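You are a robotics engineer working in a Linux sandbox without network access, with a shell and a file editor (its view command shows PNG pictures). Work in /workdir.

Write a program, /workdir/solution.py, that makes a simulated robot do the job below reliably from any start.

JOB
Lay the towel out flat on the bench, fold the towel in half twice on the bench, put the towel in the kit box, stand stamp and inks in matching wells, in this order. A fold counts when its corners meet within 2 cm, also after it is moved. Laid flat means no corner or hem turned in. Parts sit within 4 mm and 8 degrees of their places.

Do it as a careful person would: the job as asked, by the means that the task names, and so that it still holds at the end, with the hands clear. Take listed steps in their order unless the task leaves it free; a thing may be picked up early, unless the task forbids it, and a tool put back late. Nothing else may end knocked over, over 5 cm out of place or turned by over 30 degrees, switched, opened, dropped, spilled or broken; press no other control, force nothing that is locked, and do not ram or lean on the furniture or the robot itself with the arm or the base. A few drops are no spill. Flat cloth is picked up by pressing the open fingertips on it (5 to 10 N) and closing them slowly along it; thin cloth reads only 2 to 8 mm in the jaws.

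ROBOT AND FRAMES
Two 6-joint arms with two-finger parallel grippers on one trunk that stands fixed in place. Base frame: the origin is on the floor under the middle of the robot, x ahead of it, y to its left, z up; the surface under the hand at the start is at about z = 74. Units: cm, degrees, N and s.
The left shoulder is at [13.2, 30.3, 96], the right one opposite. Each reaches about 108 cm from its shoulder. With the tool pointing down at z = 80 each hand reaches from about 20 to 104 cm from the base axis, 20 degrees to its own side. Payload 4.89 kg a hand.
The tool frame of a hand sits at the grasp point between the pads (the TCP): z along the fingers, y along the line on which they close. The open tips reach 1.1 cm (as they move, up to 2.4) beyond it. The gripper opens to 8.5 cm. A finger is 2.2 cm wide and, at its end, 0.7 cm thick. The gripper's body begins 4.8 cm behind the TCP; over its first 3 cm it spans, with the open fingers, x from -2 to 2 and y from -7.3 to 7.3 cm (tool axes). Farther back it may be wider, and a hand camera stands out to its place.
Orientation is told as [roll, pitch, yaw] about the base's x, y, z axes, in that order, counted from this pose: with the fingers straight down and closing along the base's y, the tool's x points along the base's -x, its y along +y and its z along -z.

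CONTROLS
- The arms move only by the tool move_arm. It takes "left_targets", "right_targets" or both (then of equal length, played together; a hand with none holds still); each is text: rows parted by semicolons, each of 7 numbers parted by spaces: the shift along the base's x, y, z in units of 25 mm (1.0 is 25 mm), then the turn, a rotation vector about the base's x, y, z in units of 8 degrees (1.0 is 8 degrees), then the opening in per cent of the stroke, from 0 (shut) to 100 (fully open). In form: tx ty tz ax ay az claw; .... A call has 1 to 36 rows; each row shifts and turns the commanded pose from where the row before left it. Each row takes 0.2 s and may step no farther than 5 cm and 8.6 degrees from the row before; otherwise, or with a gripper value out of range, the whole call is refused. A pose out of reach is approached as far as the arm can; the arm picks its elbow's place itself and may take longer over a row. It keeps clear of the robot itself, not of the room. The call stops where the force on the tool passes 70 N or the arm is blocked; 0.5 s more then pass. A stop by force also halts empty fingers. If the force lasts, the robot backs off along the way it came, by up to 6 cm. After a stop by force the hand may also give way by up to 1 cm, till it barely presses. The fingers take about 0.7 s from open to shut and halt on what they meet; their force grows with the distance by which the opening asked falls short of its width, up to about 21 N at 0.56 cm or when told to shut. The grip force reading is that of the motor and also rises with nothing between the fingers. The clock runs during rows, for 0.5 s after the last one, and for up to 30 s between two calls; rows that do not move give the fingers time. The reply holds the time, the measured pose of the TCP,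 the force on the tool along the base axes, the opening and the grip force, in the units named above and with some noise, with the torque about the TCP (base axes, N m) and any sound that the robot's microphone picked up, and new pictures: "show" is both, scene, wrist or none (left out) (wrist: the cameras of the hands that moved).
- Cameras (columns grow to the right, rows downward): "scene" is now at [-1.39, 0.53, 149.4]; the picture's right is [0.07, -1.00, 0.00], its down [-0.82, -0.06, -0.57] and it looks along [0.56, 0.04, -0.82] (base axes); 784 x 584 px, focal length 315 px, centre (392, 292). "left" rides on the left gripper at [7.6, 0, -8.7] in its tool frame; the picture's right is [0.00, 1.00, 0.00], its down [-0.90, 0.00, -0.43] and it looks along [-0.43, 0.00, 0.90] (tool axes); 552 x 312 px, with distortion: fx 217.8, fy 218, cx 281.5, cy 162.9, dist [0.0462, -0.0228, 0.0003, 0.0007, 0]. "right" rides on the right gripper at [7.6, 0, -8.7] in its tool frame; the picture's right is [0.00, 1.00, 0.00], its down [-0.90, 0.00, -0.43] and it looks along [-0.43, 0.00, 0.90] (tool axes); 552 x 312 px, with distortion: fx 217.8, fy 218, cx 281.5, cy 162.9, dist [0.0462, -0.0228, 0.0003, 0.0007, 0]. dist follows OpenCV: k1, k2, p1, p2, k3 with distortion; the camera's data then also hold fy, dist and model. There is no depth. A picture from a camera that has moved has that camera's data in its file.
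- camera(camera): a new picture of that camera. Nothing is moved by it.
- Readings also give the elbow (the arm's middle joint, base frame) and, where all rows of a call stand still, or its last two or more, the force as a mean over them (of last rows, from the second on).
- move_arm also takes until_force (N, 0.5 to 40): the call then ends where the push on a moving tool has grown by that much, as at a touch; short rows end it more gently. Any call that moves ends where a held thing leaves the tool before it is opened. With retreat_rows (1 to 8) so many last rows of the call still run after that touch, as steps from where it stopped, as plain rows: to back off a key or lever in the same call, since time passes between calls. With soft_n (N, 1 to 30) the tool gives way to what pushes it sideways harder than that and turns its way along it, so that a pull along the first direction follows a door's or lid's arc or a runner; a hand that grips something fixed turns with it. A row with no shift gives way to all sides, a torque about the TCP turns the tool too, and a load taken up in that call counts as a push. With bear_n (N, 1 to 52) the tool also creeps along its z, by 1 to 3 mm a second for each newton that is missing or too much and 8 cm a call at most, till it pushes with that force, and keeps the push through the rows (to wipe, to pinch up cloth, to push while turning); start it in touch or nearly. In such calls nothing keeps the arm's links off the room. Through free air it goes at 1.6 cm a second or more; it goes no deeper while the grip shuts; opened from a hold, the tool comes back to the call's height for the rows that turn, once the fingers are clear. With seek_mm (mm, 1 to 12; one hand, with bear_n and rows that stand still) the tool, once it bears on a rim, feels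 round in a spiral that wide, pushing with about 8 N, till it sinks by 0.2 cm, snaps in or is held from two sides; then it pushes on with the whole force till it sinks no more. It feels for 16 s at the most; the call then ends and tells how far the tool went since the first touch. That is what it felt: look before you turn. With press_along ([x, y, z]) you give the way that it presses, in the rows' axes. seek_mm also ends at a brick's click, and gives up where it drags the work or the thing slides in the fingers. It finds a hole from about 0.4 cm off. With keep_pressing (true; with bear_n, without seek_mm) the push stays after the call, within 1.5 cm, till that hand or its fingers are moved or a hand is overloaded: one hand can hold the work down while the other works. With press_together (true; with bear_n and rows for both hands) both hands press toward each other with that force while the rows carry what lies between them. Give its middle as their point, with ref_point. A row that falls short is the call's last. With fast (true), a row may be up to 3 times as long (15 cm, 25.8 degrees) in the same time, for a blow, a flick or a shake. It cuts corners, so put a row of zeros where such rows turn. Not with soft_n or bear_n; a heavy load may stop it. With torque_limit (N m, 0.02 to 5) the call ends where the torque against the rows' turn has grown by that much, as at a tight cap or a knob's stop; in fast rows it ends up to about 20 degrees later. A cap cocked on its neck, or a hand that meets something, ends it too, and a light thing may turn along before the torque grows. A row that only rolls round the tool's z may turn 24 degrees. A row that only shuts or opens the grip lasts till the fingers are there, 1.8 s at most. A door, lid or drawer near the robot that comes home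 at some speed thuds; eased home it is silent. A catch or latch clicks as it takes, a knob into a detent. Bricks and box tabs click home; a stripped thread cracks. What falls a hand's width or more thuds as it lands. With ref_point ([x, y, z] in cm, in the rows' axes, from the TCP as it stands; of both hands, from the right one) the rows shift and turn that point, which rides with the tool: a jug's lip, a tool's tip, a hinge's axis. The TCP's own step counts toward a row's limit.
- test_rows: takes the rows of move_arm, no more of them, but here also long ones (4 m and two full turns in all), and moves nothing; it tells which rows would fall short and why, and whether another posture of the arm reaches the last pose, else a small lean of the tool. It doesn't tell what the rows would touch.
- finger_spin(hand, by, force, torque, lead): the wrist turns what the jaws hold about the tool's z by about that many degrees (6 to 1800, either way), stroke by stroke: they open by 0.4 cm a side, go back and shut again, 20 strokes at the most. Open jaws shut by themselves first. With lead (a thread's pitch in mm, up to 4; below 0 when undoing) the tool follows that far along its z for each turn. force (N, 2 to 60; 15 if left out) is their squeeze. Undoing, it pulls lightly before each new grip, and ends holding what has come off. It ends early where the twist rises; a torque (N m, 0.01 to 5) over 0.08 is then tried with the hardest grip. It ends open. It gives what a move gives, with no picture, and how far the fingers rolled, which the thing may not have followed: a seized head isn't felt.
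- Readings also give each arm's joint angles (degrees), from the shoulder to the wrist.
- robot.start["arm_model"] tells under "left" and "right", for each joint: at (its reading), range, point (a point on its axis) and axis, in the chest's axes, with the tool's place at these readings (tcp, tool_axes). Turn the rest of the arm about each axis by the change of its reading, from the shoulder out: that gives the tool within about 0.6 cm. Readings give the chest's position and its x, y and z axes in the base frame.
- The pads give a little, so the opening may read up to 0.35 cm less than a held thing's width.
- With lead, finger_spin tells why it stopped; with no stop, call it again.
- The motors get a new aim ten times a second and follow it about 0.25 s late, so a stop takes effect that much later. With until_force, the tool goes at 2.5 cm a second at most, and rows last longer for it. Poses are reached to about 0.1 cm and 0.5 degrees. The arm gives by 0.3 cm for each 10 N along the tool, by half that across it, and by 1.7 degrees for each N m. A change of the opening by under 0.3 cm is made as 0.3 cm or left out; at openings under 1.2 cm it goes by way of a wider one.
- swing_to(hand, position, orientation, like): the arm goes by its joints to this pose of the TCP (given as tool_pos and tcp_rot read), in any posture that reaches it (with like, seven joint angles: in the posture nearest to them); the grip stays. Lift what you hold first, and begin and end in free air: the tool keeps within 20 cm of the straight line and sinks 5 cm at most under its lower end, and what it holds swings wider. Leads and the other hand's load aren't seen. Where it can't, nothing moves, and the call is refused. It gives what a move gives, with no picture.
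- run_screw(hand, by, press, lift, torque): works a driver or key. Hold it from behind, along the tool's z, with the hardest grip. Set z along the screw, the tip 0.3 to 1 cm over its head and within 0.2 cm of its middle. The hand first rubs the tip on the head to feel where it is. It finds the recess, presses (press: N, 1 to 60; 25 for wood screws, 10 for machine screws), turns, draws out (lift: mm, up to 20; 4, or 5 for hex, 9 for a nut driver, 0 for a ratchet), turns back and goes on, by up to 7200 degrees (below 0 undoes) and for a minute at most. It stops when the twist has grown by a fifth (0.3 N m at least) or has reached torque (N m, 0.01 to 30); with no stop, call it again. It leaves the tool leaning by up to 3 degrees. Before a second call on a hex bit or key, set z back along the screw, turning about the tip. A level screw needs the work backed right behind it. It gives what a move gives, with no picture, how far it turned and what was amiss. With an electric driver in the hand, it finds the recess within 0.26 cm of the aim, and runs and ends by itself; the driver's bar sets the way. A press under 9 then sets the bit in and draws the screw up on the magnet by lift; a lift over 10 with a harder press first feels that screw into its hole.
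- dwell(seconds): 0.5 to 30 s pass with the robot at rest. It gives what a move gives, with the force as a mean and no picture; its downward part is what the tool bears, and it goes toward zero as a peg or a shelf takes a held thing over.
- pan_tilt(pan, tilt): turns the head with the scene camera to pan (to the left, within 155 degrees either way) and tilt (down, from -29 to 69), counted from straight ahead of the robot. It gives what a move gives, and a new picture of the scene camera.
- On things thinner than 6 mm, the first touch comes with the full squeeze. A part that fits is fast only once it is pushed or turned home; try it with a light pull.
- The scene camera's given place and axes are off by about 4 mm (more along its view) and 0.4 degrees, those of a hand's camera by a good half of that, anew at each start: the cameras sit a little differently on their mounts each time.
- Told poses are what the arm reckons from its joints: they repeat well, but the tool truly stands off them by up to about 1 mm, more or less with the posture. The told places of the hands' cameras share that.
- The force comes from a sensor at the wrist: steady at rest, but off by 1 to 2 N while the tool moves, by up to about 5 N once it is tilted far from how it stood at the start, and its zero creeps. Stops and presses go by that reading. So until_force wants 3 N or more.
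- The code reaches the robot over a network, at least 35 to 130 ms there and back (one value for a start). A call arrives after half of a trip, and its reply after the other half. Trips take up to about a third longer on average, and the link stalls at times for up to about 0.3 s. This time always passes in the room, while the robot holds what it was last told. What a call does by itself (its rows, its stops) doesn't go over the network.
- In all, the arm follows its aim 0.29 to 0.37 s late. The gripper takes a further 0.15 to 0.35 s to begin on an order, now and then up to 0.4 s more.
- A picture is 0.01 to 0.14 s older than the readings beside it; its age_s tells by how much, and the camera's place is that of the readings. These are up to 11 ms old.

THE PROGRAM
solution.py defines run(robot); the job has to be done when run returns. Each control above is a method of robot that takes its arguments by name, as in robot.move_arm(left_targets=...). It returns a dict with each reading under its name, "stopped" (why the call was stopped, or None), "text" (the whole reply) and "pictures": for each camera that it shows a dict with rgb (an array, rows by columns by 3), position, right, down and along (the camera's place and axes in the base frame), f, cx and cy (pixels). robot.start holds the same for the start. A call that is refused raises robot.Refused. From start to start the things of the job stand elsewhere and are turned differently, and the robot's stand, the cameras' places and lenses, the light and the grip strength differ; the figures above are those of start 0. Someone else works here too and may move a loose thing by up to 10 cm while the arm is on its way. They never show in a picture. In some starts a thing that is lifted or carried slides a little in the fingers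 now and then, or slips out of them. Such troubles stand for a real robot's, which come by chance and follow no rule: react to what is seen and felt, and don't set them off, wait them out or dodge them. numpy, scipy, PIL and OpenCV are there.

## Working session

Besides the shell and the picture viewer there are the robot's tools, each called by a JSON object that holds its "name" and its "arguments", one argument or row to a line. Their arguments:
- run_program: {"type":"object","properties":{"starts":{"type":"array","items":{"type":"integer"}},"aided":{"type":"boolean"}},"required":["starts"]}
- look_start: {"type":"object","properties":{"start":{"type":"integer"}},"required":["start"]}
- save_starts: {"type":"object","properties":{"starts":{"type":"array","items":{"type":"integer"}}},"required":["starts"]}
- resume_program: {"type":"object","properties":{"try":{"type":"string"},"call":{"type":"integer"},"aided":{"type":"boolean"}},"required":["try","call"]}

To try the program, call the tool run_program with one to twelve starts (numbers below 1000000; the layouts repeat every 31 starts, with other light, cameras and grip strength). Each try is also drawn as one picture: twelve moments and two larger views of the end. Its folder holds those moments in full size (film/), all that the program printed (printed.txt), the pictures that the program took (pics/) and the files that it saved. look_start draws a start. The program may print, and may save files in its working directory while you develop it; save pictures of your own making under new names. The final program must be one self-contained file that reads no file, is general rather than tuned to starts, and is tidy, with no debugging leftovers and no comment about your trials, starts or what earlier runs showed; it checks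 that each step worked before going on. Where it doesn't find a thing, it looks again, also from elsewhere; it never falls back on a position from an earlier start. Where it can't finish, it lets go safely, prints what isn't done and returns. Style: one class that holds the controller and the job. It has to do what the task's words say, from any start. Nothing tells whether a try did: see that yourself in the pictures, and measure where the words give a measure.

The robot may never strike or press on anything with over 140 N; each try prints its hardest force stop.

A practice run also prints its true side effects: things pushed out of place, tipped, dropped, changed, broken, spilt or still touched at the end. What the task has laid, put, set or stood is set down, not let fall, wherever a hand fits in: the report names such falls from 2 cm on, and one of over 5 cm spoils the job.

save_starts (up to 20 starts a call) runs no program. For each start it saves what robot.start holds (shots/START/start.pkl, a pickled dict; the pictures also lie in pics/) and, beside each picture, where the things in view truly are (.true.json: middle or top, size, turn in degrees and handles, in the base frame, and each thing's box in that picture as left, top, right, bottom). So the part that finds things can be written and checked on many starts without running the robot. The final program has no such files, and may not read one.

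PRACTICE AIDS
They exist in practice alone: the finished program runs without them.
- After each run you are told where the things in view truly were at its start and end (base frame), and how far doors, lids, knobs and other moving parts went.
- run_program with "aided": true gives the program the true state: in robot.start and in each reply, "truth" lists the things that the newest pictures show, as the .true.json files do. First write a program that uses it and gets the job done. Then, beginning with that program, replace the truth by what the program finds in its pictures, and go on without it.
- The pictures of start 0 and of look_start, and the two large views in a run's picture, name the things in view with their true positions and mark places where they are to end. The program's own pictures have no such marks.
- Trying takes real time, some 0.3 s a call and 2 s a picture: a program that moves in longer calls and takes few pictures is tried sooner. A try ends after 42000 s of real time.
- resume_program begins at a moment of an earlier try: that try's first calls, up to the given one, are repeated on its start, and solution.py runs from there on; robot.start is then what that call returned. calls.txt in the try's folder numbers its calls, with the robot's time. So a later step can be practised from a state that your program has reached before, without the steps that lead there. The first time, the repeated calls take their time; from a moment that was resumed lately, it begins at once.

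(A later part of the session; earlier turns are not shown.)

```bash
cd /workdir && cat src/40_towel_see.py src/50_towel_hold.py
```

```text
    # ------------------------------------------------------------------ seeing the towel

    def cloth_layers(self, picture):
        """The picture repainted in two layers: all that is not wood, and all that surely is."""
        rgb = cv2.GaussianBlur(picture.rgb, (0, 0), 0.9)
        warmth = self.warmth(rgb)
        calm = cv2.GaussianBlur(warmth, (0, 0), 1.0)
        wood = ndimage.binary_erosion(calm > WOOD_WARMTH - 0.11)
        seeds = np.int32(wood + 2 * ndimage.binary_erosion(calm < WOOD_WARMTH - 0.28))
        relief = np.dstack([100 + 350 * warmth, 120 * np.log(rgb[..., 2] + 30) - 430, 0 * warmth])
        labels = cv2.watershed(np.uint8(np.clip(relief, 0, 255)), seeds)[1:-1, 1:-1]
        cloth = np.pad((labels == 2) + 0.5 * (labels < 0), 1, mode="edge")
        return SimpleNamespace(**{**vars(picture), "rgb": np.float32(np.dstack([cloth, wood]))})

    def silhouette(self, pictures, near, half, cell):
        """The towel's outline from above, and where it runs out of sight; None if it isn't seen."""
        grid = self.grid_around(near, half, cell, BENCH_Z + 0.25)
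        inside = self.on_bench(grid.points)
        cloth, weights = np.zeros(inside.shape), np.zeros(inside.shape)
        for picture in pictures:
            layers, valid = self.sample(self.cloth_layers(picture), grid.points)
            top = np.uint8(inside > 3.5)
            wood = cv2.findNonZero(np.uint8(valid & (layers[..., 1] > 0.5) & (inside > -4)))
            if wood is not None:
                cv2.fillConvexPoly(top, cv2.convexHull(wood), 1)
            ray = grid.points - picture.position
            weight = valid * ray[..., 2] ** 4 / (ray ** 2).sum(axis=2) ** 4
            cloth += weight * layers[..., 0] * top
            weights += weight
        mask = ndimage.binary_fill_holes(self.largest(self.tidied(cloth > 0.5 * weights, 1, 1)))
        area = mask.sum() * cell ** 2
        if area < 0.7 * half:
            return None
        contour = max(cv2.findContours(np.uint8(mask), cv2.RETR_EXTERNAL, cv2.CHAIN_APPROX_NONE)[0],
                      key=len)[:, 0, ::-1]
        outline = self.evened(grid.origin + cell * contour)
        unseen = np.pad(weights[1:-1, 1:-1] == 0, 1, constant_values=True)
        unseen = np.float32(ndimage.binary_dilation(unseen, iterations=4))
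        return SimpleNamespace(outline=outline, cut=self.read(grid, unseen, outline) > 0, area=area,
                               centre=grid.points[mask][:, :2].mean(axis=0))

    @staticmethod
    def evened(contour):
        """A closed contour, smoothed, running anticlockwise in even steps."""
        if cv2.contourArea(np.float32(contour), oriented=True) < 0:
            contour = contour[::-1]
        contour = ndimage.gaussian_filter1d(contour, 1.0, axis=0, mode="wrap")
        contour = np.vstack([contour, contour[0]])
        way = np.concatenate([[0], np.cumsum(np.linalg.norm(np.diff(contour, axis=0), axis=1))])
        steps = np.arange(0, way[-1], OUTLINE_STEP)
        return np.column_stack([np.interp(steps, way, column) for column in contour.T])

    def tips_of(self, shape):
        """The points of an outline, each with its outward way and how like a corner it is."""
        def arms(length):
            count = round(length / OUTLINE_STEP)
            return (self.unit(np.roll(shape.outline, sign * count, axis=0) - shape.outline)
                    for sign in (1, -1))

        def angles(length):
            back, on = arms(length)
            return np.degrees(np.arctan2(*back.T[::-1]) - np.arctan2(*on.T[::-1])) % 360

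        angle = (angles(1.4) + angles(3.0)) / 2
        out = self.unit(np.subtract(*arms(3.0)) @ [[0, 1], [-1, 0]])
        span = round(5 / OUTLINE_STEP)
        peaks = ((angle == ndimage.minimum_filter1d(angle, span, mode="wrap")) & (angle < 160)
                 & ~ndimage.maximum_filter1d(shape.cut, span, mode="wrap"))
        return [SimpleNamespace(point=shape.outline[i], out=out[i], angle=angle[i],
                                blunt=np.clip((0.6 * angle[i] + 0.4 * wide - 100) / 25, 0, 3))
                for i, wide in zip(np.flatnonzero(peaks), angles(8.0)[peaks])]

    def look_at(self, target, distance, yaws=(-90, 0, 90)):
        """A picture of a place on the bench, by the left hand unless that is far from it."""
        spans = {hand: self.gap(target, self.arms[hand].base) for hand in HANDS}
        hand = "left" if spans["left"] < max(85, spans["right"] + 8) else "right"
        self.travel({hand: self.viewpoint(hand, target, distance, yaws)}, opening=STROKE)
        return self.picture(hand)

    def find_towel(self, near):
        """The whole outline of the towel, from as many pictures as that takes."""
        for attempt in range(2):
            pictures, target = [], near + [0.0, 8.0]
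            for _ in range(4):
                pictures.append(self.look_at(target, 52))
                shape = self.silhouette(pictures, near, 55, 0.15)
                if shape is None:
                    break
                if shape.cut.sum() < 4:
                    return shape
                hidden = shape.outline[shape.cut]
                worst = max(hidden, key=lambda p: min(self.gap(p, one.position) for one in pictures))
                target = 0.7 * worst + 0.3 * shape.centre
            if shape is not None:
                return shape
            near = self.map_room().towel
        raise RuntimeError("the towel was not found")

    def box_round(self, shape):
        """The rectangle along an outline's four sides: corners anticlockwise, and its flaws."""
        outline = shape.outline
        rough = self.evened_corners(cv2.boxPoints(cv2.minAreaRect(np.float32(outline))))
        sides = []
        for start, end in zip(rough, np.roll(rough, -1, axis=0)):
            along = self.unit(end - start)
            way, depth = ((outline - start) @ np.column_stack([along, self.leftward(along)])).T
            own = outline[(way > 3) & (way < self.gap(start, end) - 3) & (depth < depth.max() / 2)]
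            if len(own) < 10:
                return None
            sides.append(cv2.fitLine(np.float32(own), cv2.DIST_HUBER, 0.2, 0.01, 0.01).reshape(2, 2))
        corners = np.array([self.crossing(sides[i - 1], sides[i]) for i in range(4)])
        strays = [cv2.pointPolygonTest(np.float32(corners), tuple(point), True) for point in outline]
        return SimpleNamespace(
            corners=corners, sides=np.linalg.norm(np.roll(corners, -1, axis=0) - corners, axis=1),
            missing=np.array([np.linalg.norm(outline - corner, axis=1).min() for corner in corners]),
            stray=np.abs(strays).max())

    @staticmethod
    def evened_corners(corners):
        return corners if cv2.contourArea(corners, oriented=True) > 0 else corners[::-1]

    @staticmethod
    def crossing(first, second):
        """Where two lines, each a direction and a point, meet."""
        way = np.linalg.lstsq(np.column_stack([first[0], -second[0]]), second[1] - first[1],
                              rcond=None)[0]
        return np.array(first[1] + way[0] * first[0], float)

    def lies_flat(self, shape):
        box = self.box_round(shape)
        if box is None:
            return False
        sizes = np.sort(box.sides) - np.repeat([TOWEL_SHORT, TOWEL_LONG], 2)
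        return abs(sizes).max() < 1.5 and box.stray < 1.3 and box.missing.max() < 1.5

    # ------------------------------------------------------------------ handling cloth

    def plan_grip(self, hand, tip, ends=lambda out: 0.0, bite=BITE, swings=(0, 15, -15, 30, -30, 42, -42)):
        """The best way for a hand to pinch a tip, or None.

        One finger stands on the cloth and the other sweeps the tip toward it.  `ends` tells, for
        a closing direction, how far the hand will have to turn while it holds the cloth.
        """
        plans, now = [], self.pose(hand)[3]
        for swing in swings:
            out = self.toward(self.heading(tip.out) + swing)
            across = self.leftward(out)
            across *= np.sign(across @ (tip.point - self.arms[hand].base[:2]))
            edge = tip.point - 1.2 * (tip.out @ across) * across
            for yaw in self.heading(out) + np.array([-90, 90]):
                ready = self.at(edge - (bite - 0.8) / 2 * out, BENCH_Z + 3, yaw, -2.0 * out)
                ready = self.unwound(hand, self.leaned(hand, ready, across))
                pose, twist = self.shifted(ready, z=BENCH_Z), self.posture(hand, ready).twist
                if (self.reachable(hand, ready) and self.headroom(pose, bite + 0.8) > 0.5
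                        and max(abs(twist), abs(twist + ends(out))) < WRIST_RANGE):
                    cost = (abs(swing) / 30 + (np.hypot(*pose[4:6]) / 35) ** 2
                            + abs(twist + ends(out)) / 600 + abs(pose[3] - now) / 900)
                    plans.append(SimpleNamespace(pose=pose, out=out, opening=bite + 0.8, cost=cost,
                                                 tip=tip, turn=ends(out)))
            if plans and min(plan.cost for plan in plans) < 0.6:
                break
        return min(plans, key=lambda plan: plan.cost, default=None)

    def close_up(self, grips):
        """For each hand, the outline near the tip that it is about to pinch."""
        self.travel({hand: self.viewpoint(hand, grip.tip.point - grip.tip.out, 22, [grip.pose[3]])
                     for hand, grip in grips.items()}, over=BENCH_Z + 10, opening=STROKE)
        return {hand: self.silhouette([self.picture(hand)], grip.tip.point, 13, 0.07)
                for hand, grip in grips.items()}

    def same_tip(self, shape, tip):
        """The tip of a closer view that answers to one seen before."""
        tips = [other for other in (self.tips_of(shape) if shape else [])
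                if self.gap(other.point, tip.point) < 3.5 and other.out @ tip.out > 0.5]
        if not tips:
            raise RuntimeError("the towel is not where it was")
        return min(tips, key=lambda other: other.blunt + self.gap(other.point, tip.point) / 3)

    def pinch(self, grips):
        """Press the open fingertips on the cloth and shut them, the inner one staying in place."""
        self.opening.update({hand: grip.opening for hand, grip in grips.items()})
        self.travel({hand: self.shifted(grip.pose, z=BENCH_Z + 2.5) for hand, grip in grips.items()},
                    over=BENCH_Z + 6)
        rows = {}
        for hand, grip in grips.items():
            self.move({hand: [self.shifted(grip.pose, z=BENCH_Z - 1.2)]}, step=0.4, ease=1,
                      until_force=4)
            claw = 100 * grip.opening / STROKE
            slide = -grip.out * grip.opening / 2 / 5 / 2.5
            rows[hand] = ([[0.004 * sign, 0, 0, 0, 0, 0, claw] for sign in (1, -1, 1)]
                          + [[*slide, 0, 0, 0, 0, claw * left / 5] for left in (4, 3, 2, 1, 0)]
                          + [[0.004 * sign, 0, 0, 0, 0, 0, 0] for sign in (-1, 1, -1)])
        self.send(rows, bear_n=7)
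        self.opening.update(dict.fromkeys(grips, 0.0))
        self.move({hand: [self.shifted(self.pose(hand), z=self.pose(hand)[2] + 1.5)]
                   for hand in grips}, step=1.0)

    def holding(self):
        return [hand for hand in HANDS if self.opening[hand] == 0 and self.width(hand) > 0.1]

    def carry(self, paths, **options):
        """A move with cloth in the hands, which must still be there afterwards."""
        self.go(paths, **options)
        if set(paths) - set(self.holding()):
            raise RuntimeError("the towel slipped from a hand")

    def laying_pose(self, hand, point, z, yaw, out):
        """A pose for setting a corner down with the fingers sloping along the cloth."""
        for slope in (35, 28, 20, 10, 0):
            pose = self.leaned(hand, self.at(point, z, yaw, -slope * out))
            if min(self.headroom(pose, 1.6), self.headroom(self.shifted(pose, 2 * out), 1.6)) > 0.7:
                break
        return pose

    def release(self, outs):
        """Open the hands and draw them out from under the corners."""
        self.set_jaws(outs, 1.6)
        poses = {hand: self.pose(hand) for hand in outs}
        self.move({hand: [self.shifted(pose, 2.5 * outs[hand], pose[2] + 0.5),
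                          self.shifted(pose, 3.5 * outs[hand], pose[2] + 3),
                          self.at(pose[:2] + 3.5 * outs[hand], BENCH_Z + 11, pose[3])]
                   for hand, pose in poses.items()}, step=2.5)

    def put_down(self):
        """Lower whatever cloth is held onto a free part of the bench and take the hands away."""
        hands = self.holding()
        if len(hands) == 2 and self.pose("right")[2] > BENCH_Z + 20:
            self.set_jaws([hands.pop()], 3.0)
        paths = {hand: [self.shifted(self.pose(hand), z=BENCH_Z + 3)] for hand in hands}
        if len(hands) == 1 and self.pose(hands[0])[2] > BENCH_Z + 20:
            pose, points = self.pose(hands[0]), self.bench.grid.points[..., :2]
            cost = np.linalg.norm(points - pose[:2], axis=2)
            cost += 9 * np.maximum(14 - np.minimum(self.bench.clear, self.bench.inside), 0)
            for hand in {"left", *hands}:
                cost += 9 * np.maximum(np.linalg.norm(points - self.arms[hand].base[:2], axis=2) - 90, 0)
            above = self.at(points.reshape(-1, 2)[cost.argmin()], BENCH_Z + 50, pose[3])
            paths = {hands[0]: [above, self.shifted(above, z=BENCH_Z + 4)]}
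            self.make_way(hands[0], [pose] + paths[hands[0]])
        if hands:
            self.move(paths, step=3.0, ease=6)
        self.set_jaws(HANDS, 3.0)
        self.move({hand: [self.shifted(self.pose(hand), z=max(self.pose(hand)[2], BENCH_Z + 14))]
                   for hand in HANDS})

    # ------------------------------------------------------------------ laying the towel flat

    def lay_flat(self):
        """Work on the towel until its outline is the whole rectangle, and give that outline."""
        spreads = 0
        for _ in range(18):
            shape = self.find_towel(self.towel_near)
            self.towel_near = shape.centre
            if self.lies_flat(shape):
                return shape
            tips = self.tips_of(shape)
            grips = self.best_pair(shape, tips) if spreads < 5 else None
            try:
                if grips:
                    spreads += 1
                    self.spread(shape, grips)
                else:
                    spreads = 0
                    self.draw_out(shape, tips)
                self.towel_near = self.site.centre
            except RuntimeError:
                self.put_down()
        raise RuntimeError("the towel would not lie flat")

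    def draw_out(self, shape, tips):
        """Take the likeliest corner in the left hand and trail the towel out from it."""
        grips = [grip for grip in (self.plan_grip("left", tip) for tip in tips) if grip]
        if not grips:
            raise RuntimeError("no corner is in reach")
        grip = min(grips, key=lambda grip: grip.tip.angle / 30 + 0.3 * grip.cost
                   - self.gap(grip.tip.point, shape.centre) / 8 + 2 * self.misses_at(grip.tip))
        tip = self.same_tip(self.close_up({"left": grip})["left"], grip.tip)
        self.take({"left": self.plan_grip("left", tip, bite=BITE + 0.6 + 1.2 * self.misses_at(tip))})
        self.trail()

    def misses_at(self, tip):
        return sum(self.gap(tip.point, point) < 3 for point in self.misses)

    def take(self, grips):
        """Pinch with these hands; a miss is remembered, and the other hand lets go again."""
        if not all(grips.values()):
            raise RuntimeError("a corner is out of reach")
        self.pinch(grips)
        empty = set(grips) - set(self.holding())
        if empty:
            self.misses += [grips[hand].tip.point for hand in empty]
            self.release({hand: grip.out for hand, grip in grips.items()})
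            raise RuntimeError("a pinch missed the cloth")
        self.misses = []

    def trail(self):
        """Let the towel hang from the left hand, then lay it down in a line across the site."""
        tail = self.on_site(-TOWEL_SHORT / 2 + 8, -TOWEL_LONG / 2)
        heads = [tail + length * self.toward(self.site.angle + turn)
                 for length in (57, 52, 46) for turn in (90, 80, 70, 60, 50)]
        head = next((point for point in heads if min(self.on_bench(point), self.clearance(point)) > 6
                     and self.gap(point, self.arms["left"].base) < 92), heads[-3])
        start = self.pose("left")
        yaw = start[3] + np.clip(self.wrap(self.heading(head - tail) + 90 - start[3], 180), -60, 60)
        yaw = np.clip(yaw, -130, 110)
        hanging = self.at(tail, BENCH_Z + TOWEL_DIAGONAL + 1, yaw)
        rise = [self.shifted(start, z=max(start[2], BENCH_Z + 30)), hanging]
        self.make_way("left", [start] + rise)
        self.carry({"left": rise}, step=4.0, ease=6)
        self.carry({"left": [self.at(head, BENCH_Z + 1.5, yaw)]}, step=3.0, ease=5)
        self.release({"left": self.unit(head - tail)})

    def plan_pair(self, shape, tips):
        """Grips on two tips, with the turn that each hand makes in laying the cloth out."""
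        across = self.unit(tips["left"].point - tips["right"].point)
        turn = self.wrap(self.heading(self.site.left) - self.heading(across))
        flipped = (shape.centre - tips["left"].point) @ self.leftward(across) > 0
        grips = {}
        for hand, tip in tips.items():
            last = self.heading(across) - 90 + SIDE[hand] * (-45 if flipped else 135)
            grips[hand] = self.plan_grip(
                hand, tip, lambda out: turn + self.wrap(last - self.heading(out)),
                bite=BITE + 0.8 * self.misses_at(tip))
        return grips

    def best_pair(self, shape, tips):
        """Grips on the two tips likeliest to be the ends of a long hem, or of a diagonal."""
        options = []
        for first, second in combinations(tips, 2):
            span = self.gap(first.point, second.point)
            beside = (shape.outline - first.point) @ self.leftward(self.unit(second.point - first.point))
            beyond = min(beside.max(), -beside.min())
            as_hem = max(TOWEL_LONG - 2 - span, 3 * (span - TOWEL_LONG - 1), 0) / 4 + max(beyond - 3, 0) / 6
            as_diagonal = 1.5 + max(TOWEL_DIAGONAL - 5 - span, 0) / 4
            doubt = min(as_hem + 2 * (shape.area < 550), as_diagonal) + first.blunt + second.blunt
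            doubt += 0.4 * (self.misses_at(first) + self.misses_at(second))
            if span > TOWEL_SHORT + 3 and doubt < 4:
                options.append((doubt, first, second))
        best, least = None, np.inf
        for doubt, *ends in sorted(options, key=lambda option: option[0]):
            for left, right in permutations(ends):
                if doubt > least or self.unit(left.point - right.point) @ self.site.left < -0.2:
                    continue
                grips = self.plan_pair(shape, {"left": left, "right": right})
                if all(grips.values()) and self.room_between({h: g.pose for h, g in grips.items()}) > 3:
                    nearness = ((shape.centre - (left.point + right.point) / 2) @ self.site.ahead) / 40
                    cost = doubt + 0.1 * sum(grip.cost for grip in grips.values()) + nearness + 0.5
                    if cost < least:
                        best, least = grips, cost
        return best

    def spread(self, shape, grips):
        """Hang the towel from two corners, pull it taut, and lay it on the site toward the robot."""
        views = self.close_up(grips)
        grips = self.plan_pair(shape, {hand: self.same_tip(views[hand], grips[hand].tip) for hand in HANDS})
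        self.take(grips)
        starts = {hand: self.pose(hand) for hand in HANDS}
        span = self.gap(*starts.values()) - 0.5
        yaws = {hand: grip.pose[3] + grip.turn for hand, grip in grips.items()}

        def abreast(ahead, z, span, aside=0.0):
            return {hand: self.at(self.on_site(ahead, aside + SIDE[hand] * span / 2), BENCH_Z + z,
                                  yaws[hand] + 45 * SIDE[hand]) for hand in HANDS}

        hung = abreast(0, TOWEL_SHORT + 4, span, min(span - TOWEL_LONG + 4, 0) / 2)
        self.carry({hand: [self.shifted(0.8 * starts[hand] + 0.2 * hung[hand], z=BENCH_Z + 20), hung[hand]]
                    for hand in HANDS}, step=3.5, ease=6)
        self.move({hand: [self.shifted(self.pose(hand), (hand == "left") * (TOWEL_DIAGONAL - span) * self.site.left)]
                   for hand in HANDS}, step=0.5, ease=1, until_force=3)
        span = self.gap(*map(self.pose, HANDS)) - 1.2
        if self.holding() == ["left"] or (span < TOWEL_SHORT and len(self.holding()) == 2):
            self.set_jaws(["right"], 3.0)
            return self.trail()
        drop = TOWEL_SHORT - 2 if span < TOWEL_LONG else TOWEL_LONG * TOWEL_SHORT / TOWEL_DIAGONAL
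        near = 2 - TOWEL_SHORT / 2
        self.carry({hand: [pose] for hand, pose in abreast(near + drop + 3, drop + 3, span).items()},
                   step=3.0, ease=6)
        outs = {hand: self.unit(SIDE[hand] * self.site.left - self.site.ahead) for hand in HANDS}
        paths = {}
        for hand in HANDS:
            places = [self.on_site(near, SIDE[hand] * half) for half in np.arange(span / 2, 12, -0.5)]
            place = next((p for p in places if min(self.clearance(p), self.on_bench(p)) > 3.5), places[-1])
            last = self.laying_pose(hand, place, BENCH_Z + 1.0, yaws[hand], outs[hand])
            paths[hand] = [self.shifted(last, 3 * self.site.ahead, BENCH_Z + 2.2), last]
        self.carry(paths, step=2.5, ease=3)
        self.release(outs)
```

```bash
cd /workdir && cat src/70_parts.py; cat dev/harness.py dev/w4.py dev/build.sh dev/vis.py dev/mont.py
```

```text
    # ------------------------------------------------------------------ stamp and inks

    def view_from(self, point, height, yaw):
        """A picture by the right hand, with its camera straight above a point."""
        pose = self.at(point + 7.6 * self.toward(yaw), BENCH_Z + height, yaw)
        self.travel({"right": pose}, over=BENCH_Z + min(height, 12))
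        return self.picture("right")

    def edge_slopes(self, picture, grid):
        """Softly normalised brightness gradients on a level plane, away from the pots."""
        rgb, valid = self.sample(picture, grid.points)
        inked = np.max([self.ink_strength(rgb, ink) for ink in INKS], axis=0) > 0
        usable = ndimage.binary_erosion(valid & ~self.tidied(inked, 10), iterations=3)
        light = cv2.GaussianBlur(np.log(rgb.sum(axis=2) + 30), (0, 0), 0.08 / grid.cell)
        slopes = np.dstack(np.gradient(light, grid.cell)) * usable[..., None]
        return slopes / (np.linalg.norm(slopes, axis=2, keepdims=True) + 0.15)

    def stamp_in(self, pictures, near, half):
        """Middle and yaw of the stamp: where block, knob and green dot fit in all pictures."""
        cell, yaws = 0.1, np.arange(-45, 45, 3)
        dot, block, knob = (self.grid_around(near, half, cell, TRAY_Z + height)
                            for height in (1.5, BLOCK_HEIGHT, STAMP_HEIGHT - 0.9))

        def beside(layer, by):
            shift = np.float32([[1, 0, -by[1] / cell], [0, 1, -by[0] / cell]])
            return cv2.warpAffine(np.float32(layer), shift, layer.shape[::-1])

        def square_fit(slopes, yaw):
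            sides = []
            for out in (self.toward(yaw), self.toward(yaw + 90)):
                end = np.round(17 * self.leftward(out)[::-1]).astype(int)
                line = cv2.line(np.zeros((41, 41), np.float32), 20 - end, 20 + end, 1)
                edge = np.sqrt(abs(cv2.filter2D(slopes @ out, -1, line / line.sum())))
                sides += [beside(edge, sign * STAMP_SIDE / 2 * out) for sign in (-1, 1)]
            return np.mean(sides, axis=0) ** 2

        fit, green = 0.0, 0.0
        for picture in pictures:
            slopes = self.edge_slopes(picture, knob)
            fit += np.mean([beside(abs(slopes @ out) - abs(slopes @ self.leftward(out)),
                                   KNOB_RADIUS * out)
                            for out in map(self.toward, range(0, 360, 15))], axis=0)
            slopes = self.edge_slopes(picture, block)
            fit = fit + np.array([square_fit(slopes, yaw) for yaw in yaws])
            rgb, valid = self.sample(picture, dot.points)
            mask = valid & (self.ink_strength(cv2.blur(rgb, (3, 3)), "green") > -0.15)
            pots = cv2.dilate(np.uint8(self.tidied(mask, 13)), self.disc(12)) > 0
            green = np.maximum(green, cv2.blur(np.float32(mask & ~pots), (9, 9)))
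        fit = fit / len(pictures) + 0.3 * np.array(
            [np.max([beside(green, STAMP_SIDE / 2 * self.toward(yaw + turn))
                     for turn in (0, 90, 180, 270)], axis=0) for yaw in yaws])
        fit[:, self.depth_in_box(block.points) > -1] = 0
        best = np.unravel_index(fit.argmax(), fit.shape)
        return (block.points[best[1:]][:2], yaws[best[0]], fit[best])

    def find_stamp(self):
        near = self.parts["stamp"]
        for height, half in ((10, 9), (16, 16), (10, 9)):
            pictures = [self.view_from(near + aside, height, 90.0)
                        for aside in ((6, -9), (-6, -9), (0, -1))]
            middle, yaw, fit = self.stamp_in(pictures, near, half)
            if fit > 0.68:
                if self.gap(middle, near) < 3:
                    return middle, yaw
                near = middle
        raise RuntimeError("the stamp was not found")

    def find_pot(self, ink):
        near = self.parts[ink]
        for height, yaw in ((9, 0.0), (28, 90.0), (9, 0.0), (38, 45.0), (9, 0.0)):
            picture = self.view_from(near - (height > 9) * 6 * self.toward(yaw), height, yaw)
            grid = self.grid_around(near, height, 0.04 if height == 9 else 0.1, TRAY_Z + POT_HEIGHT)
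            cap = self.round_things(picture, grid, ink, CAP_RADIUS, False)
            if cap is not None:
                if height == 9 and self.gap(cap, near) < 1.2:
                    return cap
                near = cap
        raise RuntimeError(f"the {ink} pot was not found")

    def find_well(self, name):
        """Look straight down on a well's ring; the stamp's well lies beyond the red one."""
        for _ in range(3):
            ink = "red" if name == "stamp" else name
            ring = self.box.wells[ink]
            picture = self.view_from(ring, 9, self.heading(self.box.along))
            found = self.round_things(picture, self.grid_around(ring, 5, 0.03, WELL_Z), ink,
                                      RING_RADIUS, True)
            if found is not None and self.gap(found, ring) < 0.6:
                return self.box.wells[name] + found - ring
            self.find_box()
        raise RuntimeError(f"the well for the {name} was not found")

    def finger_room(self, name, yaw):
        """How far from a part's middle the fingers are clear of other parts and box walls."""
        for reach in np.arange(2.0, 5.0, 0.2):
            fingers = self.parts[name] + np.outer([-reach, reach], self.toward(yaw + 90))
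            if (abs(self.depth_in_box(fingers)).min() < 0.5
                    or any(self.gap(finger, place) < 2.1 for finger in fingers
                           for other, place in self.parts.items() if other != name)):
                break
        return reach

    def clasp(self, point, height, yaw, size, play=2.0):
        """Come down round a part and shut the right hand.  True if it feels the right size."""
        pose = self.at(point, TRAY_Z + height, yaw)
        self.travel({"right": self.shifted(pose, z=TRAY_Z + 7)}, over=TRAY_Z + 7, opening=size + play)
        return self.move({"right": [pose]}, step=1.0, until_force=5) and self.squeeze(size)

    def squeeze(self, size):
        openings = [*np.linspace(self.opening["right"], size - 0.6, 6)[1:], 0, 0]
        self.opening["right"] = 0.0
        self.send({"right": [[0, 0, 0.004 * (-1) ** row, 0, 0, 0, 100 * opening / STROKE]
                             for row, opening in enumerate(openings)]})
        return abs(self.width("right") - size + 0.05) < 0.3

    def let_go_of_part(self, z=TRAY_Z + 9):
        self.set_jaws(["right"], min(self.width("right") + 0.7, STROKE))
        self.go({"right": [self.shifted(self.pose("right"), z=z)]}, step=2.0)

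    def pick_stamp(self):
        """Square the block to the hand, then grip the knob with the tips resting on the block."""
        self.parts["stamp"], yaw = self.find_stamp()
        upright = self.heading(self.box.along)
        yaw = upright + self.wrap(yaw - upright, 90)
        yaw, crosswise = sorted((yaw, yaw + 90), key=lambda a: -min(self.finger_room("stamp", a), 3.8))
        if self.finger_room("stamp", crosswise) > 3.1:
            self.clasp(self.parts["stamp"], 1.6, crosswise, STAMP_SIDE, play=1.1)
            self.parts["stamp"] = self.pose("right")[:2]
            self.let_go_of_part()
        if not self.clasp(self.parts["stamp"], 1.2, yaw, STAMP_SIDE):
            return False
        pose = self.pose("right")
        self.let_go_of_part(TRAY_Z + BLOCK_HEIGHT + 0.9)
        self.set_jaws(["right"], 2 * KNOB_RADIUS + 0.45)
        self.move({"right": [self.shifted(pose, z=TRAY_Z + BLOCK_HEIGHT - 0.8)]}, step=0.2, until_force=3)
        return self.squeeze(2 * KNOB_RADIUS)

    def pick_pot(self, ink):
        self.parts[ink] = self.find_pot(ink)
        yaw = max(self.heading(self.box.along) + np.array([0, 20, -20, 45, -45, 90]),
                  key=lambda a: min(self.finger_room(ink, a), 3.8))
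        return self.clasp(self.parts[ink], GRIP_HEIGHT[ink], yaw, 2 * CAP_RADIUS)

    def set_down(self, name, goal):
        """Carry the held part just clear of all else, and lower it until it touches."""
        start = self.pose("right")
        way = np.linspace(start[:2], goal[:2], 20)
        tops = [PART_HEIGHT[other] for other, place in self.parts.items()
                if other != name and np.linalg.norm(way - place, axis=1).min() < 5.2]
        z = TRAY_Z + GRIP_HEIGHT[name] + max([BOX_DEPTH, *tops]) + 1.3
        self.go({"right": [self.shifted(start, z=z)]}, step=2.0)
        self.go({"right": [self.shifted(goal, z=z)]}, step=3.0)
        self.move({"right": [self.shifted(goal, z=goal[2] + 2.5), self.shifted(goal, z=goal[2] - 0.8)]},
                  step=0.35, until_force=3.5)

    def insert(self, name, well):
        """Put the held part into its well; if it won't go in, put it back where it stood."""
        home = self.pose("right")
        deep = TRAY_Z + GRIP_HEIGHT[name] + 0.8
        self.set_down(name, self.at(well, TRAY_Z + GRIP_HEIGHT[name], self.heading(self.box.along)))
        if self.pose("right")[2] > deep:
            self.send({"right": [[0] * 7] * 3}, bear_n=6, seek_mm=3)
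        if self.pose("right")[2] > deep:
            self.set_down(name, home)
            return False
        self.parts[name] = self.pose("right")[:2]
        return True

    def top_felt(self, point, expected):
        """The height at which the shut fingertips meet something under them."""
        pose = self.at(point, expected + 2.6, self.pose("right")[3])
        self.go({"right": [pose]}, opening=0.0)
        self.move({"right": [self.shifted(pose, z=expected - 0.8)]}, step=0.3, until_force=4)
        felt = self.pose("right")[2]
        self.go({"right": [self.shifted(pose, z=BENCH_Z + 10)]})
        return felt

    def seat(self, name):
        """Stand the stamp or a pot in its well, and feel that it is down."""
        top = TRAY_Z + PART_HEIGHT[name]
        for _ in range(4):
            self.opening["right"] = STROKE
            well = self.find_well(name)
            held = self.pick_stamp() if name == "stamp" else self.pick_pot(name)
            placed = held and self.insert(name, well)
            self.let_go_of_part()
            if placed and abs(self.top_felt(self.parts[name], top) - top) < 0.3:
                return
        raise RuntimeError(f"the {name} is not in its well")


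import builtins, pickle, time, sys, traceback
np.set_printoptions(precision=1, suppress=True, linewidth=200)
def log(*a):
    with open('log.txt','a') as f: builtins.print(*a,file=f)
def r1(v): return np.round(np.asarray(v,float),1).tolist()
class Dev(KitJob):
    def __init__(self, robot):
        super().__init__(robot); self.n=0; self.truth={}; self.t0=time.time(); self.note(robot.start,'start')
    def note(self,r,control):
        for t in r.get('truth') or []: self.truth[t['name']+('_top' if 'top' in t else '')]=t
        with open('states.pkl','ab') as f: pickle.dump((self.n,control,{k:v for k,v in self.state.items() if k not in('pictures','truth')},dict(self.truth),dict(self.mount_error)),f)
    def call(self, control, **kw):
        names=[f.name for f in traceback.extract_stack()[:-1] if f.name not in('call','send','move','go','run','<module>','<dictcomp>','<listcomp>','picture','wrapper') and hasattr(self,f.name)]
        try: r=super().call(control,**kw)
        except self.robot.Refused as e:
            log('REFUSED',control,'/'.join(names),str(e)[:200]); raise
        self.n+=1; self.note(r,control); s=self.state
        hands=[h for h in HANDS if h+'_targets' in kw]
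        log(f"{self.n} t{s['time']:.0f} r{time.time()-self.t0:.0f}",'/'.join(names[-3:]),kw.get('camera',''),*[f"{h[0]}{r1(self.pose(h))} F{r1(s[h+'_force'])} w{s[h+'_grip_width']}".replace(', ',',') for h in hands],(r.get('stopped') or '')[:90] if hands else '')
        if 'seek_mm' in kw: log('   ',[l for l in r['text'].split('\n') if 'touch' in l or 'felt' in l or 'drag' in l])
        if getattr(self,'watch',None) and hands: t=self.truth[self.watch]; log('      ',t['centre'],t['yaw'],t['tilt'],self.truth['kit box']['centre'],self.truth['kit box']['yaw'],np.round(self.pose('right'),2).tolist(),s['right_torque'])
        return r
    def tw(self,tag=''):
        t=self.truth.get('towel')
        if t: log('   TOWEL',tag,str(t['own_corners']).replace(', ',','),t['lies_open'],t['top_z'])
    def keep(self,name,obj):
        pickle.dump(obj,open(name+'.pkl','wb'))
def guarded(f):
    def run(robot):
        j=Dev(robot)
        try: f(j)
        except Exception: log(traceback.format_exc()); print('EXC',traceback.format_exc()[-120:])
    return run
def traced(name):
    f=getattr(KitJob,name)
    def wrapper(self,*a,**k):
        self.keep('ctx%03d'%self.n,{x:v for x,v in vars(self).items() if x in('bench','box','parts','site','towel_near','mount_error','done')}) if name in('find_towel',) else None
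        try: r=f(self,*a,**k)
        except RuntimeError as e: log('>>',name,'FAILED at',self.n,str(e)[:90]); raise
        if name=='find_towel':
            b=self.box_round(r); t=self.truth.get('towel',{})
            log('>> SEEN',self.n,'area',round(r.area/16.74),'true',t.get('lies_open'),*([b.sides,b.missing,round(b.stray,1)] if b else []))
            self.draw(r,f'v{self.n:03d}')
        elif name=='pinch':
            K=np.array(self.truth['towel']['own_corners']) if 'towel' in self.truth else np.zeros((1,3)); out=[]
            for h,g in a[0].items():
                d=K-self.pose(h)[:3]; i=np.linalg.norm(d,axis=1).argmin()
                out+=[h[0],'w',self.width(h),'c%d'%i,np.array([d[i,:2]@g.out,d[i,:2]@self.leftward(g.out),d[i,2]]),'lean',round(np.hypot(*g.pose[4:6])),'sw',round(self.wrap(self.heading(g.out)-self.heading(g.tip.out)))]
            log('>> pinch',self.n,*out)
        elif name in('release','put_down'): self.tw()
        if name in('trail','spread','put_down'): log('>>',name,'done',self.n)
        return r
    setattr(Dev,name,wrapper)
for name in('find_towel','pinch','release','spread','draw_out','trail','put_down'): traced(name)
def _sil(self,pictures,*a):
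    self.last=pictures; return KitJob.silhouette(self,pictures,*a)
def _draw(self,shape,name):
    g=self.grid_around(shape.centre,36,0.2,74.25); W=0; I=0
    for p in self.last:
        rgb,v=self.sample(p,g.points); ray=g.points-p.position; w=(v*(ray[...,2]**2/(ray**2).sum(2))**16)[...,None]; W=W+w; I=I+w*rgb
    im=np.clip(I/(W+1e-30),0,255).astype(np.uint8)[::-1,::-1,::-1].copy()
    px=lambda p:tuple(int(round(v)) for v in (len(im)-1-(np.asarray(p)[:2]-g.origin)/g.cell)[::-1])
    for p,c in zip(shape.outline[::4],shape.cut[::4]): cv2.circle(im,px(p),0,(0,0,255) if c else (0,255,0))
    for t in self.tips_of(shape):
        if t.angle<140: cv2.putText(im,str(round(t.angle)),px(t.point+3*t.out+[-1,2]),0,.35,(0,0,160))
    for i,c in enumerate(self.truth.get('towel',{}).get('own_corners',[])): cv2.circle(im,px(c),3,(255,0,255))
    cv2.putText(im,name,(3,12),0,.45,(0,0,0)); cv2.imwrite(name+'.png',im)
Dev.silhouette=_sil; Dev.draw=_draw
@guarded
def run(j):
    j.survey(); log('>> site',j.site.centre,j.site.angle)
    j.lay_flat(); log('>> FLAT',j.n)
#!/bin/bash
# usage: build.sh [wrapper files]
cd /workdir; cat src/*.py > dev/core.py; cat dev/core.py "$@" > solution.py; python3 -m py_compile solution.py
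import json,cv2,numpy as np,glob,os,pickle
from mont import mont
def load(f):
    f=f[:-4] if f.endswith('.png') else f
    d=json.load(open(f+'.json'))
    for k in('position','right','down','along','dist'):
        if k in d: d[k]=np.array(d[k],float)
    d['rgb']=cv2.imread(f+'.png')[:,:,::-1].copy()
    return d
def project(pic,P):
    Q=np.asarray(P,float)-pic['position']
    z=Q@pic['along']; z=np.where(z>1e-3,z,np.nan)
    x=Q@pic['right']/z; y=Q@pic['down']/z
    if 'dist' in pic:
        k1,k2,p1,p2,k3=pic['dist']; r=x*x+y*y
        r=np.where(r<2.9,r,np.nan)
        g=1+k1*r+k2*r*r+k3*r**3
        x,y=x*g+2*p1*x*y+p2*(r+2*x*x),y*g+p1*(r+2*y*y)+2*p2*x*y
    return np.stack([pic['cx']+pic['f']*x,pic['cy']+pic.get('fy',pic['f'])*y],-1)
def top(pic,x0,x1,y0,y1,z=74.2,res=0.1):
    xs=np.arange(x1,x0,-res); ys=np.arange(y1,y0,-res)
    X,Y=np.meshgrid(xs,ys,indexing='ij')
    uv=np.nan_to_num(project(pic,np.stack([X,Y,np.full_like(X,z)],-1)),nan=-99).astype(np.float32)
    return cv2.remap(pic['rgb'],uv[...,0],uv[...,1],cv2.INTER_CUBIC)
def shot(s):
    d=pickle.load(open(f'/workdir/shots/{s}/start.pkl','rb')); T={}
    for c in ['scene','left','right']:
        for t in json.load(open(f'/workdir/shots/{s}/pics/000_{c}.true.json'))['things']:
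            T[t['name']+('_top' if 'top' in t else '')]=t
    return d,T
def replay(run):
    """-> list of (n, camera, job, picture, truth)"""
    import core
    from types import SimpleNamespace
    recs=[]
    with open(run+'/states.pkl','rb') as f:
        while True:
            try: recs.append(pickle.load(f))
            except EOFError: break
    files=[f for f in sorted(glob.glob(run+'/pics/*.png')) if not os.path.basename(f).startswith('000')]
    cams=[r for r in recs if r[1] in('camera','pan_tilt')]
    files=files[len(files)-len(cams):]
    out=[]
    for r,f in zip(cams,files):
        out.append(Shot(r,f,core))
    return out
class Shot:
    def __init__(s,r,f,core): s.n=r[0]; s.r=r; s.file=f; s.cam=f[:-4].split('_')[-1]; s.T=r[3]; s.core=core; s._p=None
    @property
    def j(s):
        from types import SimpleNamespace
        j=s.core.KitJob(SimpleNamespace(start=s.r[2])); j.mount_error=s.r[4]; return j
    @property
    def p(s):
        if s._p is None: s._p=s.j.prepared(s.cam,load(s.file))
        return s._p
import sys,cv2,numpy as np,glob,os
def mont(files,out,cols=3,scale=1.0):
    ims=[]
    for f in files:
        im=cv2.imread(f) if isinstance(f,str) else f
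        if scale!=1: im=cv2.resize(im,None,fx=scale,fy=scale,interpolation=cv2.INTER_CUBIC if scale>1 else cv2.INTER_AREA)
        if isinstance(f,str): cv2.putText(im,os.path.basename(f)[:-4],(5,16),0,0.5,(0,0,255),1)
        ims.append(im)
    H=max(i.shape[0] for i in ims);W=max(i.shape[1] for i in ims)
    rows=(len(ims)+cols-1)//cols
    o=np.zeros((rows*H,min(cols,len(ims))*W,3),np.uint8)
    for k,i in enumerate(ims): o[k//cols*H:k//cols*H+i.shape[0],k%cols*W:k%cols*W+i.shape[1]]=i
    cv2.imwrite(out,o)
if __name__=='__main__':
    mont(sys.argv[4:],sys.argv[1],int(sys.argv[2]),float(sys.argv[3]))
```

{"name": "run_program", "arguments": {
  "starts": [1,3,8,0,16,17],
  "aided": true
}}

```text
start 1: the program ran to its end; ended at 186 s after 75 calls; force stops 0; side effects: none; picture: runs/013_start1/film.png
truly, at the start (base frame, cm): towel middle [75.6, 25.4, 76.8], its own corners [[71.7, 38.5, 74.1], [82.8, 27.7, 74.1], [62.9, 14.8, 74.1], [74.1, 34.4, 78.4]], 15% lying open; bench top [82.3, -29.5, 74.0], turned -90.0 degrees; kit box top [58.8, -21.2, 74.5], turned -90.0 degrees; dot stamp middle [59.9, -47.3, 77.6], turned -177.0 degrees; red ink pot middle [66.5, -47.0, 76.9], turned -87.0 degrees; yellow ink pot middle [53.4, -47.7, 76.9], turned -87.0 degrees; green ink pot middle [46.8, -48.0, 76.9], turned -87.0 degrees; blue ink pot middle [73.1, -46.6, 76.9], turned -87.0 degrees; ink tray middle [59.9, -47.3, 74.5], turned -87.0 degrees; kit box middle [58.8, -24.5, 75.8], turned -90.0 degrees
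truly, at the end (base frame, cm): towel middle [65.9, 21.7, 74.1], its own corners [[85.0, -0.4, 74.2], [80.6, 45.6, 74.1], [47.0, 44.0, 75.6], [50.5, -2.7, 74.1]], 99% lying open; bench top [82.3, -29.5, 74.0], turned -90.0 degrees; kit box top [58.8, -21.2, 74.5], turned -90.0 degrees; dot stamp middle [59.9, -47.3, 77.6], turned -177.0 degrees; red ink pot middle [66.5, -47.0, 76.9], turned -87.0 degrees; yellow ink pot middle [53.4, -47.7, 76.9], turned -87.0 degrees; green ink pot middle [46.8, -48.0, 76.9], turned -87.0 degrees; blue ink pot middle [73.1, -46.6, 76.9], turned -87.0 degrees; kit box middle [58.8, -24.5, 75.8], turned -90.0 degrees

start 3: the program ran to its end; ended at 725 s after 283 calls; force stops 0; side effects: none; picture: runs/013_start3/film.png
truly, at the start (base frame, cm): towel middle [79.0, 38.4, 76.7], its own corners [[74.9, 51.4, 74.1], [85.2, 40.2, 74.1], [67.4, 31.9, 74.1], [78.8, 51.9, 77.3]], 17% lying open; bench top [82.3, -19.5, 74.0], turned -90.0 degrees; kit box top [58.8, -11.2, 74.5], turned -90.0 degrees; dot stamp middle [59.2, -36.7, 77.8], turned 178.0 degrees; red ink pot middle [67.3, -35.8, 76.9], turned -55.0 degrees; yellow ink pot middle [53.2, -38.3, 76.9], turned -82.0 degrees; green ink pot middle [46.7, -39.2, 76.9], turned -82.0 degrees; blue ink pot middle [72.8, -35.6, 76.9], turned -82.0 degrees; ink tray middle [59.8, -37.4, 74.5], turned -82.0 degrees; kit box middle [58.8, -14.5, 75.8], turned -90.0 degrees
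truly, at the end (base frame, cm): towel middle [57.1, 24.3, 74.4], its own corners [[79.4, 6.3, 76.2], [50.5, 23.1, 76.9], [45.7, 50.4, 74.2], [47.4, 7.7, 74.1]], 55% lying open; kit box top [58.7, -11.5, 74.5], turned -89.0 degrees; dot stamp middle [59.2, -36.7, 77.8], turned 178.0 degrees; red ink pot middle [67.3, -35.8, 76.9], turned -55.0 degrees; yellow ink pot middle [53.2, -38.3, 76.9], turned -82.0 degrees; green ink pot middle [46.7, -39.2, 76.9], turned -82.0 degrees; blue ink pot middle [72.8, -35.6, 76.9], turned -82.0 degrees; kit box middle [58.7, -14.8, 75.8], turned -89.0 degrees
EXC line 946, in lay_flat
    raise RuntimeError("the towel would not lie flat")
RuntimeError: the towel would not lie flat

start 8: the program ran to its end; ended at 898 s after 360 calls; force stops 0; side effects: none; picture: runs/013_start8/film.png
truly, at the start (base frame, cm): towel middle [55.6, 36.4, 76.4], its own corners [[50.2, 48.7, 74.1], [60.9, 37.1, 74.1], [44.8, 27.1, 74.1], [58.8, 45.9, 74.1]], 18% lying open; bench top [67.3, -24.5, 74.0], turned -90.0 degrees; kit box top [43.8, -16.2, 74.5], turned -90.0 degrees; dot stamp middle [48.0, -42.9, 77.6], turned -170.0 degrees; red ink pot middle [54.5, -41.7, 76.9], turned -80.0 degrees; yellow ink pot middle [42.3, -42.9, 76.9], turned -169.0 degrees; green ink pot middle [35.0, -45.2, 76.9], turned -80.0 degrees; blue ink pot middle [61.0, -40.5, 76.9], turned -80.0 degrees; ink tray middle [48.0, -42.9, 74.5], turned -80.0 degrees; kit box middle [43.8, -19.5, 75.8], turned -90.0 degrees
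truly, at the end (base frame, cm): towel middle [73.0, 21.0, 74.2], its own corners [[80.7, -6.3, 74.9], [95.1, 37.3, 75.0], [67.4, 46.7, 75.1], [50.6, 5.8, 75.1]], 96% lying open; bench top [67.3, -24.5, 74.0], turned -90.0 degrees; kit box top [43.8, -16.2, 74.5], turned -90.0 degrees; dot stamp middle [48.0, -42.9, 77.6], turned -170.0 degrees; red ink pot middle [54.5, -41.7, 76.9], turned -80.0 degrees; yellow ink pot middle [42.3, -42.9, 76.9], turned -169.0 degrees; green ink pot middle [35.0, -45.2, 76.9], turned -80.0 degrees; blue ink pot middle [61.0, -40.5, 76.9], turned -80.0 degrees; kit box middle [43.8, -19.5, 75.8], turned -90.0 degrees
EXC line 946, in lay_flat
    raise RuntimeError("the towel would not lie flat")
RuntimeError: the towel would not lie flat

start 0: the program ran to its end; ended at 639 s after 268 calls; force stops 0; side effects: none; picture: runs/013_start0/film.png
truly, at the start (base frame, cm): towel middle [58.6, 82.1, 76.2], its own corners [[53.9, 94.4, 74.1], [63.9, 83.2, 74.1], [48.6, 74.0, 74.4], [61.6, 92.4, 74.1]], 18% lying open; bench top [67.3, 15.5, 74.0], turned -90.0 degrees; kit box top [43.8, 23.8, 74.5], turned -90.0 degrees; dot stamp middle [47.8, -0.6, 77.6], turned -175.0 degrees; red ink pot middle [54.4, -0.1, 76.9], turned -85.0 degrees; yellow ink pot middle [41.2, -1.1, 76.9], turned -85.0 degrees; green ink pot middle [34.6, -1.6, 76.9], turned -85.0 degrees; blue ink pot middle [60.9, 0.5, 76.9], turned -85.0 degrees; ink tray middle [47.8, -0.6, 74.5], turned -85.0 degrees; kit box middle [43.8, 20.5, 75.8], turned -90.0 degrees
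truly, at the end (base frame, cm): towel middle [83.0, 2.9, 74.2], its own corners [[65.6, 26.2, 74.3], [66.7, -19.5, 75.1], [100.3, -20.1, 74.1], [99.1, 24.9, 75.8]], 98% lying open; bench top [67.3, 15.5, 74.0], turned -90.0 degrees; kit box top [43.8, 23.8, 74.5], turned -90.0 degrees; dot stamp middle [47.8, -0.6, 77.6], turned -175.0 degrees; red ink pot middle [54.4, -0.1, 76.9], turned -85.0 degrees; yellow ink pot middle [41.2, -1.1, 76.9], turned -85.0 degrees; green ink pot middle [34.6, -1.6, 76.9], turned -85.0 degrees; blue ink pot middle [60.9, 0.5, 76.9], turned -85.0 degrees; yellow t-shirt middle [62.0, -42.5, 76.2], its own corners (two of the hem, then the upper outer ends) [[56.9, -44.8, 74.3], [62.4, -41.9, 74.2], [65.2, -48.7, 74.1], [57.6, -31.0, 74.1]], the middle of its top edge [66.5, -39.0, 74.2], 22% lying open; ink tray middle [47.8, -0.6, 74.5], turned -85.0 degrees

start 16: the program ran to its end; ended at 607 s after 292 calls; force stops 0; side effects: none; picture: runs/013_start16/film.png
truly, at the start (base frame, cm): towel middle [68.4, 85.1, 77.0], its own corners [[62.0, 96.3, 74.1], [74.4, 87.3, 74.1], [59.4, 74.8, 74.1], [69.8, 95.5, 79.1]], 14% lying open; bench top [72.3, 20.5, 74.0], turned -90.0 degrees; kit box top [48.8, 28.8, 74.5], turned -90.0 degrees; dot stamp middle [53.6, 0.7, 77.6], turned 176.0 degrees; red ink pot middle [60.2, 0.2, 76.9], turned -94.0 degrees; yellow ink pot middle [47.0, 1.2, 76.9], turned -94.0 degrees; green ink pot middle [40.4, 1.6, 76.9], turned -94.0 degrees; blue ink pot middle [66.8, -0.2, 76.9], turned -94.0 degrees; ink tray middle [53.6, 0.7, 74.5], turned -94.0 degrees; kit box middle [48.8, 25.5, 75.8], turned -90.0 degrees
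truly, at the end (base frame, cm): towel middle [81.5, -0.5, 74.5], its own corners [[83.7, -16.7, 74.2], [72.8, 26.3, 76.2], [103.2, 14.6, 74.1], [84.6, -27.8, 74.1]], 71% lying open; bench top [72.3, 20.5, 74.0], turned -90.0 degrees; kit box top [48.8, 28.8, 74.5], turned -90.0 degrees; dot stamp middle [53.6, 0.7, 77.6], turned 176.0 degrees; red ink pot middle [60.2, 0.2, 76.9], turned -94.0 degrees; yellow ink pot middle [47.0, 1.2, 76.9], turned -94.0 degrees; green ink pot middle [40.4, 1.6, 76.9], turned -94.0 degrees; blue ink pot middle [66.8, -0.2, 76.9], turned -94.0 degrees; yellow t-shirt middle [67.0, -37.5, 76.2], its own corners (two of the hem, then the upper outer ends) [[61.9, -39.8, 74.3], [67.4, -36.9, 74.2], [70.2, -43.7, 74.1], [62.6, -26.0, 74.1]], the middle of its top edge [71.5, -34.0, 74.2], 22% lying open; kit box middle [48.8, 25.5, 75.8], turned -90.0 degrees; ink tray middle [53.6, 0.7, 74.5], turned -94.0 degrees
EXC line 946, in lay_flat
    raise RuntimeError("the towel would not lie flat")
RuntimeError: the towel would not lie flat

start 17: the program ran to its end; ended at 784 s after 332 calls; force stops 0; side effects: kit box is still touched; picture: runs/013_start17/film.png
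truly, at the start (base frame, cm): towel middle [94.3, 36.6, 76.5], its own corners [[89.0, 48.9, 74.2], [100.1, 38.1, 74.1], [84.3, 32.8, 74.1], [95.1, 47.9, 77.5]], 19% lying open; bench top [102.3, -19.5, 74.0], turned -90.0 degrees; kit box top [78.8, -11.2, 74.5], turned -90.0 degrees; dot stamp middle [82.3, -36.9, 77.6], turned 173.0 degrees; red ink pot middle [88.9, -37.7, 76.9], turned -97.0 degrees; yellow ink pot middle [75.8, -36.0, 76.9], turned -97.0 degrees; green ink pot middle [69.3, -35.2, 76.9], turned -97.0 degrees; blue ink pot middle [95.2, -37.4, 76.9], turned -163.0 degrees; ink tray middle [82.3, -36.9, 74.5], turned -97.0 degrees; kit box middle [78.8, -14.5, 75.8], turned -90.0 degrees
truly, at the end (base frame, cm): towel middle [76.3, 29.5, 74.6], its own corners [[89.6, 32.7, 74.1], [68.3, 8.6, 74.1], [96.3, 18.3, 74.6], [72.2, 54.9, 75.4]], 56% lying open; bench top [102.3, -19.5, 74.0], turned -90.0 degrees; kit box top [79.9, -8.8, 74.5], turned -90.0 degrees; dot stamp middle [82.3, -36.9, 77.6], turned 173.0 degrees; red ink pot middle [88.9, -37.7, 76.9], turned -97.0 degrees; yellow ink pot middle [75.8, -36.0, 76.9], turned -97.0 degrees; green ink pot middle [69.3, -35.2, 76.9], turned -97.0 degrees; blue ink pot middle [95.2, -37.4, 76.9], turned -163.0 degrees; kit box middle [79.9, -12.1, 75.8], turned -90.0 degrees
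EXC line 946, in lay_flat
    raise RuntimeError("the towel would not lie flat")
RuntimeError: the towel would not lie flat
```

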